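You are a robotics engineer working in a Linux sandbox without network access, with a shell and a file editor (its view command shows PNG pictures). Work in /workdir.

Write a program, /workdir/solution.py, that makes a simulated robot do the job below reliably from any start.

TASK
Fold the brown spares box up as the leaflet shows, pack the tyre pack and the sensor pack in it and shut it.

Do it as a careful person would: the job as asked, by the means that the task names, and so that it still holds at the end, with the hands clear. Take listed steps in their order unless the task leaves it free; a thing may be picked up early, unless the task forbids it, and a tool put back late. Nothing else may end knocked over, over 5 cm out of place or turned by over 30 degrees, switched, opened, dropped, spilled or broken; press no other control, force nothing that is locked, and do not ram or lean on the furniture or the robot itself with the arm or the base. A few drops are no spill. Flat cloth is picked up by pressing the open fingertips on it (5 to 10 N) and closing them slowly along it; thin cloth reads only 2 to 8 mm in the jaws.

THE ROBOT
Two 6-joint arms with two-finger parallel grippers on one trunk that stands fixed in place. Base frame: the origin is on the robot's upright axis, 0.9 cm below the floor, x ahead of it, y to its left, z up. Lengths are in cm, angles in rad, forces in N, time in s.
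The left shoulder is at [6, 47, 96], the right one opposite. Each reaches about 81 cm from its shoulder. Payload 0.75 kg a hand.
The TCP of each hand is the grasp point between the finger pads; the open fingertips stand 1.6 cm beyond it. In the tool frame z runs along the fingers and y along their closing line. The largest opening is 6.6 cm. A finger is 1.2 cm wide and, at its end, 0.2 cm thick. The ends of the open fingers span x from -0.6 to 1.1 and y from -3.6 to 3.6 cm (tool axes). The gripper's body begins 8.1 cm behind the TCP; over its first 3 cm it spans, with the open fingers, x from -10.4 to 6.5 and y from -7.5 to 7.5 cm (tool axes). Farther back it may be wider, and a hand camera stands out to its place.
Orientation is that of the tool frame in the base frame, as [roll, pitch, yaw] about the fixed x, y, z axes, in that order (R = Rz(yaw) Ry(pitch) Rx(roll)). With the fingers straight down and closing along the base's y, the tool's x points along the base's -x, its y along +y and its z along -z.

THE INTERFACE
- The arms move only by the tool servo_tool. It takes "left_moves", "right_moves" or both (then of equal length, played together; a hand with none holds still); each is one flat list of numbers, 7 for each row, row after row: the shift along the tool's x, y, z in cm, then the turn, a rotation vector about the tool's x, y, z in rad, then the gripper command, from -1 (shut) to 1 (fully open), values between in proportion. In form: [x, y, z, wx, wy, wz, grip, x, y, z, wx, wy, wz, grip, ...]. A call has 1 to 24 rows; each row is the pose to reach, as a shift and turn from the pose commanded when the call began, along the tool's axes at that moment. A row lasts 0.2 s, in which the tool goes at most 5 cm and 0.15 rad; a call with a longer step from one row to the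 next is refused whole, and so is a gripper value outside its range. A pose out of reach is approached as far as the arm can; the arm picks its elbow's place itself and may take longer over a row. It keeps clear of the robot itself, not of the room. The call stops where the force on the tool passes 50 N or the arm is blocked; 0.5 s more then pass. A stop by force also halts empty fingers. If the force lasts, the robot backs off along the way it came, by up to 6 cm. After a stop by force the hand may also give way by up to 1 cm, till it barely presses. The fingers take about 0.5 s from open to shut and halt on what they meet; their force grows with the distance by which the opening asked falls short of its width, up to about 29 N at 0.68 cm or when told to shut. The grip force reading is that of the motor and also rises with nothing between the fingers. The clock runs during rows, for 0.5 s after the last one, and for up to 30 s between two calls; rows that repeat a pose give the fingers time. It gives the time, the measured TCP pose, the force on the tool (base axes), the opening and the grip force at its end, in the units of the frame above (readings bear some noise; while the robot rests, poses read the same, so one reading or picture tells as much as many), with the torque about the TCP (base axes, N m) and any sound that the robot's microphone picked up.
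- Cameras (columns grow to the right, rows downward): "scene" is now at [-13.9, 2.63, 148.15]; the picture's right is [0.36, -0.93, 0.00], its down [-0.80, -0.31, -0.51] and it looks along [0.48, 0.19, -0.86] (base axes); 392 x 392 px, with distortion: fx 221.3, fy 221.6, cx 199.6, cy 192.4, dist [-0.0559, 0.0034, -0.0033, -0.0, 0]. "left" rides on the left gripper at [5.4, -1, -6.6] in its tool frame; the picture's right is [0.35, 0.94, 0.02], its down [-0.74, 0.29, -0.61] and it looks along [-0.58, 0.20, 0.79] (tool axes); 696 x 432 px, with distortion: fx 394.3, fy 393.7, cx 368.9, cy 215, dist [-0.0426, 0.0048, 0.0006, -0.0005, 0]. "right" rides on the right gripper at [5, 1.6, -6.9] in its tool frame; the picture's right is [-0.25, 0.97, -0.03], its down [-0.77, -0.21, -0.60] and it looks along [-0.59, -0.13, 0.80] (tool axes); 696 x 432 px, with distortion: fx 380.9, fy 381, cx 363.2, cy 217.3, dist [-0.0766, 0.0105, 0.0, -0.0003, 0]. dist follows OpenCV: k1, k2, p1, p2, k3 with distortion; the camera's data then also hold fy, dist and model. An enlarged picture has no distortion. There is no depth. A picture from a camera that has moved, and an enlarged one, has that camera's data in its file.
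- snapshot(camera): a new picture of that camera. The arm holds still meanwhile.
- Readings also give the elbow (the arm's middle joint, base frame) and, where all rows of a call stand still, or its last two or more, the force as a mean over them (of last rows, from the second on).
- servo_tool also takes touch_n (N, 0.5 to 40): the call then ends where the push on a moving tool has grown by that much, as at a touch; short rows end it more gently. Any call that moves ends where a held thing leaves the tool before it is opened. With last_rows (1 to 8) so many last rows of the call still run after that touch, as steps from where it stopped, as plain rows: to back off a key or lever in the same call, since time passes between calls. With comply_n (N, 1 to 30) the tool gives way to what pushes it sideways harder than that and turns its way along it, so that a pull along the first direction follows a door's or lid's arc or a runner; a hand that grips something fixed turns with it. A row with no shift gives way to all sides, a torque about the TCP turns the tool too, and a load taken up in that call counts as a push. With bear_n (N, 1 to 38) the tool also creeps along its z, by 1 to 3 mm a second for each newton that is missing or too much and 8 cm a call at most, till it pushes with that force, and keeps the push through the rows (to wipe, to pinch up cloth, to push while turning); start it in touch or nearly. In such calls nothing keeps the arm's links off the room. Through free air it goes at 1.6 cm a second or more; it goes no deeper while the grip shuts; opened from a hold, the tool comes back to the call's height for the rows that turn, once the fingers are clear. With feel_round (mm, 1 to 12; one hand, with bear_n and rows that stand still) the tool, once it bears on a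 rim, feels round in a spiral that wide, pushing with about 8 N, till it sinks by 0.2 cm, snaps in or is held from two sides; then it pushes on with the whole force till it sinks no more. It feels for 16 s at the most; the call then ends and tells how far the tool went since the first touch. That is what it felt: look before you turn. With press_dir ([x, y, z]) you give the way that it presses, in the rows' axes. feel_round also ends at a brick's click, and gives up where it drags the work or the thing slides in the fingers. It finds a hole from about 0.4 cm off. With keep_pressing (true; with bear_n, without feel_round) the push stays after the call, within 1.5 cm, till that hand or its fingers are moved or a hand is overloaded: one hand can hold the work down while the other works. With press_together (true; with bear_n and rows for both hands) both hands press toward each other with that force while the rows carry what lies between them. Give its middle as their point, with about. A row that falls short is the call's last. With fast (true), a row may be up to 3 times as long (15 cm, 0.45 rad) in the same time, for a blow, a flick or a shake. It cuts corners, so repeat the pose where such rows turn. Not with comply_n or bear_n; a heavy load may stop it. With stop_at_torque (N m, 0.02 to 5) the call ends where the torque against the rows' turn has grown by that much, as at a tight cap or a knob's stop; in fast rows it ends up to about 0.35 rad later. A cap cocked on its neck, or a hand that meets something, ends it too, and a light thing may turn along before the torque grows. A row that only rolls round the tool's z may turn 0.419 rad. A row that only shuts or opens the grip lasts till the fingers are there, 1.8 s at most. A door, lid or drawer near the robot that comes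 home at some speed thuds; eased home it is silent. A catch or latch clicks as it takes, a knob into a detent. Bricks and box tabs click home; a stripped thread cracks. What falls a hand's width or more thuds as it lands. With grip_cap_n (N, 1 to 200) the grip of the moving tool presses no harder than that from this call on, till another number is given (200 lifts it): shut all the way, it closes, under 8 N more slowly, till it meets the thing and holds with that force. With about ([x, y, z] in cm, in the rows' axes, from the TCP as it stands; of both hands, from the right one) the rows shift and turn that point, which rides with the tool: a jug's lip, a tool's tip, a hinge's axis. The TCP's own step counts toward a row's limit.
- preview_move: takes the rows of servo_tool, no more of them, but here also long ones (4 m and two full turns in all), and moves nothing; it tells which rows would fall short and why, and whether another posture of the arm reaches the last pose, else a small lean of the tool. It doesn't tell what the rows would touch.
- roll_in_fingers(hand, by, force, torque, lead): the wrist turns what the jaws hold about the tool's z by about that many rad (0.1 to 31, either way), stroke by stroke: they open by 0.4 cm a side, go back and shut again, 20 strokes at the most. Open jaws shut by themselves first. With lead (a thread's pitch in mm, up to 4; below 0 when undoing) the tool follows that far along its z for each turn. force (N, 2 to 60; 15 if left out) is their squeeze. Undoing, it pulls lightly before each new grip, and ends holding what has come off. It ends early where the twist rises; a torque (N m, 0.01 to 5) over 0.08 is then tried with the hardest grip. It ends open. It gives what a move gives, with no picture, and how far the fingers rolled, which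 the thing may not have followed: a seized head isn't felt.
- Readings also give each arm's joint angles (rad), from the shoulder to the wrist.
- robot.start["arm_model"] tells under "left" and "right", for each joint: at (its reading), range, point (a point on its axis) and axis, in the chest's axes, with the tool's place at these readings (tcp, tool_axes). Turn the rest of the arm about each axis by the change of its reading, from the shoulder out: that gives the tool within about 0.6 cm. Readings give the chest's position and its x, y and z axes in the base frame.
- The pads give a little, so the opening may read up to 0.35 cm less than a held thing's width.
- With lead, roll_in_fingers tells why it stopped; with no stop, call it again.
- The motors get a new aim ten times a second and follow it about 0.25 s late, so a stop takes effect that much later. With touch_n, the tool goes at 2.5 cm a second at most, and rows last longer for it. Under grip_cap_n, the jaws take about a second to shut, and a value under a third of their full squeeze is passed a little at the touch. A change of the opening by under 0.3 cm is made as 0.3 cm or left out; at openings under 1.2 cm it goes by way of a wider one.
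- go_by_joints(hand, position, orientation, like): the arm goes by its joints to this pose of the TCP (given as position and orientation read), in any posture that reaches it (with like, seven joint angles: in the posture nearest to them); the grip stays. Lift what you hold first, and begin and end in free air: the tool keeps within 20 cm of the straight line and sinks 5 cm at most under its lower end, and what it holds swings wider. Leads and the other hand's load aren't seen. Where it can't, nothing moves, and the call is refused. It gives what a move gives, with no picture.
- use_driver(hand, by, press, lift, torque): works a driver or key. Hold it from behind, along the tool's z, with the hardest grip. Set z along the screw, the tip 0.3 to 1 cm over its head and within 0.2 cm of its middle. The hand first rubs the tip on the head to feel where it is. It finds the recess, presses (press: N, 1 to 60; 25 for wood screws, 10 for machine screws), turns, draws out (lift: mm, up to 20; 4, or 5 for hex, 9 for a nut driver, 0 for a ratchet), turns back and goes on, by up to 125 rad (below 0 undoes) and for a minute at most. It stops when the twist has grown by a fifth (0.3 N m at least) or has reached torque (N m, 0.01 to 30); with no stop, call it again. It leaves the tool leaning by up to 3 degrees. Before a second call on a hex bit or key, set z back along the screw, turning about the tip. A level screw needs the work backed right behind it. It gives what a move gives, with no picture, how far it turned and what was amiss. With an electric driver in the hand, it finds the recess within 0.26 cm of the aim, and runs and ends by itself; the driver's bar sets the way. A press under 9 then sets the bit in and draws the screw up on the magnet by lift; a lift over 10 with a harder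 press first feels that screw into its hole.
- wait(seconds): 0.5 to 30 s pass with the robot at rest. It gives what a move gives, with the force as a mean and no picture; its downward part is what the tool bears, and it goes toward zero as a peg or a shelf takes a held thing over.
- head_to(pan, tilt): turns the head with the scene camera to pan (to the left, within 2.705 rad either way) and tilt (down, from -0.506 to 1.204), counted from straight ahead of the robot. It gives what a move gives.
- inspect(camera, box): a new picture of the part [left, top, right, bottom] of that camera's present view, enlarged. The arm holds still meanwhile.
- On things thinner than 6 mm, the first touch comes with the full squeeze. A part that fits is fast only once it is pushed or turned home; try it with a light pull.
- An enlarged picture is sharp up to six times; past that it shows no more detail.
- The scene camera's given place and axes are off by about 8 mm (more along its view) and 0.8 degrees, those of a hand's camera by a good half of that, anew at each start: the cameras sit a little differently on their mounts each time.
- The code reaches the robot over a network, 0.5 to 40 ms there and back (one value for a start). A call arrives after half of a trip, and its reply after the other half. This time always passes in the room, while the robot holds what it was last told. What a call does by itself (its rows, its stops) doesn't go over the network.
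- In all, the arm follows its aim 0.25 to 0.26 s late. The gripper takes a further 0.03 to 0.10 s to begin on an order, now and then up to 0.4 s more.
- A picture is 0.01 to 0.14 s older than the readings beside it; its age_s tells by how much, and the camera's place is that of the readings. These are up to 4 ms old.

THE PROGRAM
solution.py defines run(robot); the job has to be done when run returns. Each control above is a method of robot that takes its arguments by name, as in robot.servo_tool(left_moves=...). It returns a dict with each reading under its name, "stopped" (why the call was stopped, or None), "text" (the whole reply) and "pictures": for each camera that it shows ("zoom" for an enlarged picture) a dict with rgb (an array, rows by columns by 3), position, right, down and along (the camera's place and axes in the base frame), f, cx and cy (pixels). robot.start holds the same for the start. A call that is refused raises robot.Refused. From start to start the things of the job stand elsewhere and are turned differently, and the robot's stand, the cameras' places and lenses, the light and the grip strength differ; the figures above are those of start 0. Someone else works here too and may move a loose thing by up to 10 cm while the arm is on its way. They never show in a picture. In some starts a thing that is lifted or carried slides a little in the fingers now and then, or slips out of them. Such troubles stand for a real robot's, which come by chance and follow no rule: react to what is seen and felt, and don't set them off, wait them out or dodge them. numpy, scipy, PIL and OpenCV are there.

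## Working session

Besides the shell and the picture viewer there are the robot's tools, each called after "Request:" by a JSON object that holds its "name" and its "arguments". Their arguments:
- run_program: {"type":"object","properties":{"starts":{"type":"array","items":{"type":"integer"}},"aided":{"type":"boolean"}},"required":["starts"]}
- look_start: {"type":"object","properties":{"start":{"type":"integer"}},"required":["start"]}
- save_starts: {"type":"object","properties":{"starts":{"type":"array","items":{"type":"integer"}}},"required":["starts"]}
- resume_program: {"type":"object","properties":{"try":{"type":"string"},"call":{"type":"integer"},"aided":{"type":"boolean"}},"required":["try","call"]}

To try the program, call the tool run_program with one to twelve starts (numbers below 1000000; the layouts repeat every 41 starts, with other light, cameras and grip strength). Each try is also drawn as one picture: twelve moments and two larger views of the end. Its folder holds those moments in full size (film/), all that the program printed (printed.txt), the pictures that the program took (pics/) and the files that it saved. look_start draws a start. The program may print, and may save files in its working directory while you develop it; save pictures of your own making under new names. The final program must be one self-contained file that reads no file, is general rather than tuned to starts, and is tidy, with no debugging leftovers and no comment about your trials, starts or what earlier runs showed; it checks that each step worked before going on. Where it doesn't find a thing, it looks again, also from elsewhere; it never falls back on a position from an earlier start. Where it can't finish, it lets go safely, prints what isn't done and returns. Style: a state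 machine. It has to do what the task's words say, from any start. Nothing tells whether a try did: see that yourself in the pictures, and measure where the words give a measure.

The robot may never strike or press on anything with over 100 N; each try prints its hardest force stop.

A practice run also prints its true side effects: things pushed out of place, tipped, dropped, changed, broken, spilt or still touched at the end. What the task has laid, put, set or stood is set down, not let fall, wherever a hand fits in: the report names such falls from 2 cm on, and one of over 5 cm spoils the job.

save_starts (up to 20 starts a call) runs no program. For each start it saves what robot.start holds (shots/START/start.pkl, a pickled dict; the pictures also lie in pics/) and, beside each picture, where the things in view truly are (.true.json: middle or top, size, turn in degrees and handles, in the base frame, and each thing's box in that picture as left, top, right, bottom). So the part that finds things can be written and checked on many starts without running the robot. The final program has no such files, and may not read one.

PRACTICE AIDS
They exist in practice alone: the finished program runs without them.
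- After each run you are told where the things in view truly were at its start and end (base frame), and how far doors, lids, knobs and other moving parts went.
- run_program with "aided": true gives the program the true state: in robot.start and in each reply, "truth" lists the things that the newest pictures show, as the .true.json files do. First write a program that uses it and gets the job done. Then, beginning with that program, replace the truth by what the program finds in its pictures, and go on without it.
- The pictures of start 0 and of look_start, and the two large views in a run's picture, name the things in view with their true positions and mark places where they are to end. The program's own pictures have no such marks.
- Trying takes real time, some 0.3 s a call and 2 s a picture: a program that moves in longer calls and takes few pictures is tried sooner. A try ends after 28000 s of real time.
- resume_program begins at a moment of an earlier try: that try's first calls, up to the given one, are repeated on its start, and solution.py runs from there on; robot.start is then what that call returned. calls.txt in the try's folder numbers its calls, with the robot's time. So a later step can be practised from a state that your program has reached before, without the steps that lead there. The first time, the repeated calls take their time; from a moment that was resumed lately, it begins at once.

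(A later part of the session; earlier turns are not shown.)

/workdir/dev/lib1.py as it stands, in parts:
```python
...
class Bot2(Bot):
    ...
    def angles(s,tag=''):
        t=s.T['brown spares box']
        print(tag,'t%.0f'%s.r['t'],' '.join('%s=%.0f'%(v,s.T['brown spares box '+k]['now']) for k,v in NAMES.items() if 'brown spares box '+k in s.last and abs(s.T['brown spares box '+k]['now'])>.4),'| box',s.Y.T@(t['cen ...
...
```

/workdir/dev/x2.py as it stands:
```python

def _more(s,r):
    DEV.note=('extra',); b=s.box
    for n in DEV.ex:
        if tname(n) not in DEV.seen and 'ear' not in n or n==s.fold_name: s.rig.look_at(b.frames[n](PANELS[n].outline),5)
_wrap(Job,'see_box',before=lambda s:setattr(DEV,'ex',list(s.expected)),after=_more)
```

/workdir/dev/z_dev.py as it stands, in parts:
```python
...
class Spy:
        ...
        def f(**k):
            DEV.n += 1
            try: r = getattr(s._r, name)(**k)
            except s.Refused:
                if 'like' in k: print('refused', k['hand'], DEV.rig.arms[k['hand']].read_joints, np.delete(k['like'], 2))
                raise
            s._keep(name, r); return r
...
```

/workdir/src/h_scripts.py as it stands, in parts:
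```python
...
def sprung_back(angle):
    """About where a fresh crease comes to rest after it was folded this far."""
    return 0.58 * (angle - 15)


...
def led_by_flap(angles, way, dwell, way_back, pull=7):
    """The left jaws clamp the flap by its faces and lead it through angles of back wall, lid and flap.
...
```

Request:
{"name": "resume_program", "arguments": {"try": "152_start131", "call": 715, "aided": true}}

```text
start 131: the program ran to its end; ended at 1620 s after 245 calls; force stops 0; side effects: none; picture: runs/153_start131/film.png
truly, at the start (base frame, cm): brown spares box middle [35.6, 9.8, 74.6], turned -29.0 degrees; tyre pack middle [33.0, -24.8, 75.4], turned -146.0 degrees; brown spares box inside top [35.7, 10.0, 74.8], turned -29.0 degrees; sensor pack middle [36.4, -14.9, 75.4], turned -180.0 degrees; brown spares box front wall middle [30.1, -0.1, 74.6], turned to -0.0 degrees (shut 90.0, open 0.0); brown spares box left front ear middle [20.2, 5.5, 74.6], turned to -0.0 degrees (shut 90.0, open 0.0); brown spares box left side middle [25.7, 15.4, 74.6], turned to -0.0 degrees (shut 90.0, open 0.0); brown spares box wall top middle [28.6, -2.7, 74.6], turned to -0.0 degrees (shut 90.0, open 0.0); brown spares box inner wall middle [27.2, -5.2, 74.6], turned to -0.0 degrees (shut 90.0, open 0.0); brown spares box right front ear middle [40.0, -5.5, 74.6], turned to -0.0 degrees (shut 90.0, open 0.0); brown spares box right side middle [45.5, 4.3, 74.6], turned to -0.0 degrees (shut 90.0, open 0.0); brown spares box back wall middle [41.1, 19.7, 74.6], turned to -0.0 degrees (shut 90.0, open 0.0); brown spares box left back ear middle [31.2, 25.2, 74.6], turned to 0.0 degrees (shut 90.0, open 0.0); brown spares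 box right back ear middle [50.9, 14.2, 74.6], turned to 0.0 degrees (shut 90.0, open 0.0); brown spares box lid middle [46.4, 29.2, 74.6], turned to 0.0 degrees (shut 90.0, open 0.0); brown spares box left lid wing middle [37.6, 34.5, 74.6], turned to 0.0 degrees (shut 90.0, open 0.0)
truly, at the end (base frame, cm): brown spares box middle [40.3, -1.5, 74.6], turned -15.0 degrees; tyre pack middle [37.7, 0.3, 75.7], turned -105.0 degrees; brown spares box inside top [40.3, -1.4, 74.8], turned -15.0 degrees; sensor pack middle [43.8, -1.2, 75.7], turned -104.0 degrees; brown spares box lid flap middle [48.0, 27.7, 79.2], turned to 77.6 degrees (shut 90.0, open 0.0); brown spares box left lid wing middle [38.2, 21.9, 77.9], turned to 95.0 degrees (shut 90.0, open 0.0); brown spares box lid middle [45.9, 19.8, 75.8], turned to 8.3 degrees (shut 90.0, open 0.0); brown spares box right lid wing middle [53.7, 17.8, 77.9], turned to 94.9 degrees (shut 90.0, open 0.0)
truly, parts that move: brown spares box front wall turns from 90 (shut) to 0 (open) degrees: -0 at the start, -0 to 90.4 on the way, 89.5 at the end; brown spares box left front ear turns from 90 (shut) to 0 (open) degrees: -0 at the start, -0 to 89.9 on the way, 89.6 at the end; brown spares box left side turns from 90 (shut) to 0 (open) degrees: -0 at the start, -0 to 89.2 on the way, 89.1 at the end; brown spares box wall top turns from 90 (shut) to 0 (open) degrees: -0 at the start, -0 to 90.1 on the way, 84.4 at the end; brown spares box inner wall turns from 90 (shut) to 0 (open) degrees: -0 at the start, -0 to 96.7 on the way, 94.8 at the end; brown spares box right front ear turns from 90 (shut) to 0 (open) degrees: -0 at the start, -0 to -0 on the way, -0 at the end; brown spares box right side turns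 from 90 (shut) to 0 (open) degrees: -0 at the start, -0 to 89.2 on the way, 89 at the end; brown spares box back wall turns from 90 (shut) to 0 (open) degrees: -0 at the start, -3.2 to 90.5 on the way, 0 at the end
```

```bash
cd /workdir && dev/o 1 60
```

```text
== 153_start131
#719 nS=89 fS=90 nB=97(90) fB=98(90) nF=84(90) fF=87 FW=88 WT=80(86) IW=99(93) nW=84 fW=79 FL=101(75) BW=51 LID=37 at 40.8 -16.7 -11 > shift 40 -16 0
#731 FL=90(74) at 40.3 -15.8 0 > near wing
#748 nB=91 nW=95 FL=75 BW=-1 LID=6 at 40.7 -14.9 -0 > far wing
#765 fW=95 at 41.4 -14.5 3 > shift 39 0 -12
#781 fB=93(89) at 39.0 -0.0 -12 > lid
#797 LID=18 > back wall
#805 fold: stopped in row 12 (left hand): the arm was blocked; the commanded pose is now the measured one
#813 LID=14(8) at 40.0 -1.6 -13 > lid
#828 FL=77 LID=21(16) > back wall
#836 fold: stopped in row 12 (left hand): the arm was blocked; the commanded pose is now the measured one
#844 FL=66(61) LID=8 at 40.6 -2.3 -15 > shift 39 0 -12
#856 at 39.0 -0.0 -12 > lid
#872 FL=83(79) LID=17 > back wall
#880 fold: stopped in row 12 (left hand): the arm was blocked; the commanded pose is now the measured one
#888 LID=8 at 39.8 -1.3 -14 > lid
#903 LID=18 > back wall
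#911 fold: stopped in row 12 (left hand): the arm was blocked; the commanded pose is now the measured one
#919 LID=9 at 40.5 -2.5 -16 > shift 39 0 -12
#929 FL=78 at 39.2 -0.1 -12 > lid
#944 FL=84 LID=17 > back wall
#952 fold: stopped in row 12 (left hand): the arm was blocked; the commanded pose is now the measured one
#960 fF=82(90) FL=79 LID=10 at 40.1 -1.5 -15 > lid
#960 Stopped, because "lid" was tried too often. Not done: lid, back wall, shut.
#960 sim 1618 real 485 cpu 48
```

```bash
cd /workdir && python3 - <<'E'
import sys; sys.path.insert(0,'dev'); from ed import F
with F('j') as f:
    f.sub('''        if name == 'back wall lift' and self.tries['flap'] and angles['flap'] > 30:
            return True
''','''        if name == 'back wall lift' and self.flap_stands():
            return angles['back wall'] + angles['lid'] > 30
''')
    f.sub('''        return ['lid', *folds] if lid_is_low and folds[0].endswith(('lift', 'flap', 'back wall')) else folds
''','''        needs_lid = lid_is_low and folds[0].endswith('lift') and not self.flap_stands()
        return ['lid'] * needs_lid + folds
''')
    f.sub('''    def is_folded(self''','''    def flap_stands(self):
        return self.tries['flap'] > 0 and self.box.angles['flap'] > 30

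    def is_folded(self''')
    f.sub("return ['lid'] * needs_lid + folds","return ['lid', *folds] if needs_lid else folds")
with F('h') as f:
    f.sub('''led_by_flap(angles, [(top, 22, flap)], dwell, [(sprung_back(top), 26, flap)])''','''led_by_flap(angles, [(top, 22, flap / 4)], dwell, [(sprung_back(top), 26, 0.7 * flap)])''')
E
dev/rs 153_start131 765 "DEV.keep=1" x2.py
```

```text
/workdir/runs/153_start131
```

Request:
{"name": "resume_program", "arguments": {"try": "153_start131", "call": 765, "aided": true}}

```text
start 131: the program ran to its end; ended at 1459 s after 77 calls; force stops 0; side effects: none; picture: runs/154_start131/film.png
truly, at the start (base frame, cm): brown spares box middle [35.6, 9.8, 74.6], turned -29.0 degrees; tyre pack middle [33.0, -24.8, 75.4], turned -146.0 degrees; brown spares box inside top [35.7, 10.0, 74.8], turned -29.0 degrees; sensor pack middle [36.4, -14.9, 75.4], turned -180.0 degrees; brown spares box front wall middle [30.1, -0.1, 74.6], turned to -0.0 degrees (shut 90.0, open 0.0); brown spares box left front ear middle [20.2, 5.5, 74.6], turned to -0.0 degrees (shut 90.0, open 0.0); brown spares box left side middle [25.7, 15.4, 74.6], turned to -0.0 degrees (shut 90.0, open 0.0); brown spares box wall top middle [28.6, -2.7, 74.6], turned to -0.0 degrees (shut 90.0, open 0.0); brown spares box inner wall middle [27.2, -5.2, 74.6], turned to -0.0 degrees (shut 90.0, open 0.0); brown spares box right front ear middle [40.0, -5.5, 74.6], turned to -0.0 degrees (shut 90.0, open 0.0); brown spares box right side middle [45.5, 4.3, 74.6], turned to -0.0 degrees (shut 90.0, open 0.0); brown spares box back wall middle [41.1, 19.7, 74.6], turned to -0.0 degrees (shut 90.0, open 0.0); brown spares box left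 back ear middle [31.2, 25.2, 74.6], turned to 0.0 degrees (shut 90.0, open 0.0); brown spares box right back ear middle [50.9, 14.2, 74.6], turned to 0.0 degrees (shut 90.0, open 0.0); brown spares box lid middle [46.4, 29.2, 74.6], turned to 0.0 degrees (shut 90.0, open 0.0); brown spares box left lid wing middle [37.6, 34.5, 74.6], turned to 0.0 degrees (shut 90.0, open 0.0)
truly, at the end (base frame, cm): brown spares box middle [39.0, -2.6, 74.6], turned 6.0 degrees; brown spares box left front ear middle [34.1, -11.5, 77.3], turned to 89.6 degrees (shut 90.0, open 0.0); brown spares box wall top middle [39.8, -10.9, 80.0], turned to 83.6 degrees (shut 90.0, open 0.0)
truly, parts that move: brown spares box front wall turns from 90 (shut) to 0 (open) degrees: -0 at the start, -0 to 90.4 on the way, 89.5 at the end; brown spares box left front ear turns from 90 (shut) to 0 (open) degrees: -0 at the start, -0 to 89.6 on the way, 89.6 at the end; brown spares box left side turns from 90 (shut) to 0 (open) degrees: -0 at the start, -0 to 89.3 on the way, 89.3 at the end; brown spares box wall top turns from 90 (shut) to 0 (open) degrees: -0 at the start, -0 to 86.1 on the way, 83.6 at the end; brown spares box inner wall turns from 90 (shut) to 0 (open) degrees: -0 at the start, -0 to 96.4 on the way, 95.6 at the end; brown spares box right front ear turns from 90 (shut) to 0 (open) degrees: -0 at the start, -0 to -0 on the way, -0 at the end; brown spares box right side turns from 90 (shut) to 0 (open) degrees: -0 at the start, -0 to 89.3 on the way, 89.3 at the end; brown spares box back wall turns from 90 (shut) to 0 (open) degrees: -0 at the start, -0.1 to 90.5 on the way, 87.6 at the end
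```

```bash
cd /workdir && dev/o 1 60
```

```text
== 154_start131
#769 nS=89 fS=91 nB=89 fB=94(89) nF=84(90) fF=87 FW=90 WT=80(85) IW=98 nW=96 fW=96 FL=74 LID=5 at 41.4 -14.5 3 > shift 39 -2 6
#784 at 38.8 -2.1 6 > back wall lift
#802 FL=53 BW=23 LID=20(16) > back wall
#819 BW=42 > shut
#842 The box is folded, packed and shut.
#842 nS=95(89) FL=87 BW=105(88) LID=81(92) at 38.7 -2.5 7 > None False
#842 sim 1456 real 232 cpu 19
```

```bash
cd /workdir && dev/rs 144_start131 475 "DEV.halt=True; DEV.view=[[-15,14,0],[0,30,5]]; DEV.until=lambda s: s.tries['near wing']" x2.py; grep -n "^ *48[01]\b" -A1 runs/144_start131/calls.txt | cut -c1-700; sed -n 110,170p src/b_arm.py
```

```text
/workdir/runs/144_start131
480:480 786.9 s servo_tool
481:481 788.2 s servo_tool
482-482 791.5 s servo_tool
    def placed(self, frame):
        return Key(frame(self.p), frame.R @ self.R, self.opening, frame.R @ self.push)

    def pushing(self, *push):
        return replace(self, push=vec(*push))

    def opened(self, opening):
        return Key(self.p, self.R, opening)

    def raised_to(self, height):
        return Key(vec(*self.p[:2], height), self.R, self.opening)

    def toward(self, other, part):
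        return Key(self.p + part * (other.p - self.p),
                   self.R @ rotation(part * rotvec(self.R.T @ other.R)),
                   self.opening + part * (other.opening - self.opening),
                   self.push + part * (other.push - self.push))


def stacked(keys):
    return np.array([key.p for key in keys]), np.array([key.R for key in keys])


class Arm:
    """One arm's calibration, and the commands that bring its true fingertips to a key pose."""

    def __init__(self, hand):
        self.hand = hand
        self.zero_errors = np.zeros(6)
        self.camera_error = np.zeros(6)
        self.read_joints = self.aimed_joints = self.commanded = self.key = None
        self.friction_side = np.zeros(6)
        self.flipped = False

    def tool(self):
        return links(self.hand, self.read_joints + self.zero_errors)[0]

    def choose_wrist(self, keys):
        plain, flipped = posture_margins(self.hand, *stacked(keys))
        self.flipped = plain < min(flipped, 2.5)

    def joints_for(self, key):
        joints, spare = solve_arm(self.hand, key.p, key.R)
        joints = (with_wrist_flipped(joints) if self.flipped else joints) - self.zero_errors
        if spare <= 0 or (joints < JOINT_LOW).any() or (joints > JOINT_HIGH).any():
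            raise Trouble(f'the {self.hand} hand cannot reach {key.p.round(1)}')
        return joints

    def command_for(self, key, push_change=np.zeros(3)):
        """The tool pose to ask for, so that weight, friction and push leave the tips at `key`."""
        joints = self.joints_for(key)
        tool, points, axes = links(self.hand, joints)
        levers = np.cross(axes, tool(FINGERTIP) - points) / 100
        drive = ((joints - self.aimed_joints) / np.radians(0.08)
                 + levers @ push_change / JOINT_REVERSAL_TORQUE)
        self.friction_side = np.clip(self.friction_side + drive, -1, 1)
        self.aimed_joints = joints
        return links(self.hand, joints - JOINT_SAG * weight_torques(tool, points, axes)
                     + JOINT_LAG * self.friction_side + JOINT_GIVE * (levers @ key.push))[0]
```

Request:
{"name": "resume_program", "arguments": {"try": "144_start131", "call": 475, "aided": true}}

```text
start 131: the program ran to its end; ended at 824 s after 20 calls; force stops 0; side effects: none; picture: runs/155_start131/film.png
truly, at the start (base frame, cm): brown spares box middle [35.6, 9.8, 74.6], turned -29.0 degrees; tyre pack middle [33.0, -24.8, 75.4], turned -146.0 degrees; brown spares box inside top [35.7, 10.0, 74.8], turned -29.0 degrees; sensor pack middle [36.4, -14.9, 75.4], turned -180.0 degrees; brown spares box front wall middle [30.1, -0.1, 74.6], turned to -0.0 degrees (shut 90.0, open 0.0); brown spares box left front ear middle [20.2, 5.5, 74.6], turned to -0.0 degrees (shut 90.0, open 0.0); brown spares box left side middle [25.7, 15.4, 74.6], turned to -0.0 degrees (shut 90.0, open 0.0); brown spares box wall top middle [28.6, -2.7, 74.6], turned to -0.0 degrees (shut 90.0, open 0.0); brown spares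 box inner wall middle [27.2, -5.2, 74.6], turned to -0.0 degrees (shut 90.0, open 0.0); brown spares box right front ear middle [40.0, -5.5, 74.6], turned to -0.0 degrees (shut 90.0, open 0.0); brown spares box right side middle [45.5, 4.3, 74.6], turned to -0.0 degrees (shut 90.0, open 0.0); brown spares box back wall middle [41.1, 19.7, 74.6], turned to -0.0 degrees (shut 90.0, open 0.0); brown spares box left back ear middle [31.2, 25.2, 74.6], turned to 0.0 degrees (shut 90.0, open 0.0); brown spares box right back ear middle [50.9, 14.2, 74.6], turned to 0.0 degrees (shut 90.0, open 0.0); brown spares box lid middle [46.4, 29.2, 74.6], turned to 0.0 degrees (shut 90.0, open 0.0); brown spares box left lid wing middle [37.6, 34.5, 74.6], turned to 0.0 degrees (shut 90.0, open 0.0)
truly, at the end (base frame, cm): brown spares box middle [39.4, -5.8, 74.7], turned -7.0 degrees; tyre pack middle [32.9, -37.9, 75.4], turned -162.0 degrees; brown spares box inside top [39.4, -5.7, 74.9], turned -7.0 degrees; sensor pack middle [49.5, -29.2, 75.4], turned -158.0 degrees; brown spares box lid flap middle [43.1, 26.2, 77.5], turned to 1.1 degrees (shut 90.0, open 0.0); brown spares box left lid wing middle [34.0, 17.0, 78.0], turned to 94.4 degrees (shut 90.0, open 0.0); brown spares box wall top middle [38.4, -14.2, 80.0], turned to 90.1 degrees (shut 90.0, open 0.0); brown spares box lid middle [41.9, 16.0, 75.9], turned to 10.7 degrees (shut 90.0, open 0.0); brown spares box inner wall middle [38.5, -13.8, 77.3], turned to 89.2 degrees (shut 90.0, open 0.0)
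truly, parts that move: brown spares box front wall turns from 90 (shut) to 0 (open) degrees: -0 at the start, -0 to 89.5 on the way, 89.5 at the end; brown spares box left front ear turns from 90 (shut) to 0 (open) degrees: -0 at the start, -0 to -0 on the way, -0 at the end; brown spares box left side turns from 90 (shut) to 0 (open) degrees: -0 at the start, -0 to 89.2 on the way, 89.2 at the end; brown spares box wall top turns from 90 (shut) to 0 (open) degrees: -0 at the start, -0 to 90.1 on the way, 90.1 at the end; brown spares box inner wall turns from 90 (shut) to 0 (open) degrees: -0 at the start, -0 to 89.2 on the way, 89.2 at the end; brown spares box right front ear turns from 90 (shut) to 0 (open) degrees: -0 at the start, -0 to -0 on the way, -0 at the end; brown spares box right side turns from 90 (shut) to 0 (open) degrees: -0 at the start, -0 to 89.2 on the way, 89.2 at the end; brown spares box back wall turns from 90 (shut) to 0 (open) degrees: -0 at the start, -3.2 to -0 on the way, -2.3 at the end
```

```bash
cd /workdir && dev/o 1 60
```

```text
== 155_start131
#479 nS=88 fS=91 nB=92 fB=90 nF=86(90) fF=87 FW=89 WT=80(90) IW=99(89) nW=14(21) fW=20 LID=30 at 39.3 -5.8 -6 > near wing
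#495 nW=95 LID=9 > far wing
#495 sim 822 real 48 cpu 11
```

```bash
cd /workdir && python3 - <<'E'
import sys; sys.path.insert(0,'dev'); from ed import F
with F('j') as f:
    f.sub("'lock': 10, 'recover': 14}","'lid': 14, 'lock': 10, 'recover': 14}")
with F('h') as f:
    f.sub("if repeats % 3 else","if repeats % 2 else")
    f.sub("- 1.35 * (angle < 90), 0.15)","- 1.35 * (angle < 90), 0.35)")
E
rm -rf /tmp/src_156; cp -r src /tmp/src_156; dev/rs - - "" x2.py
```

```text
(no output)
```

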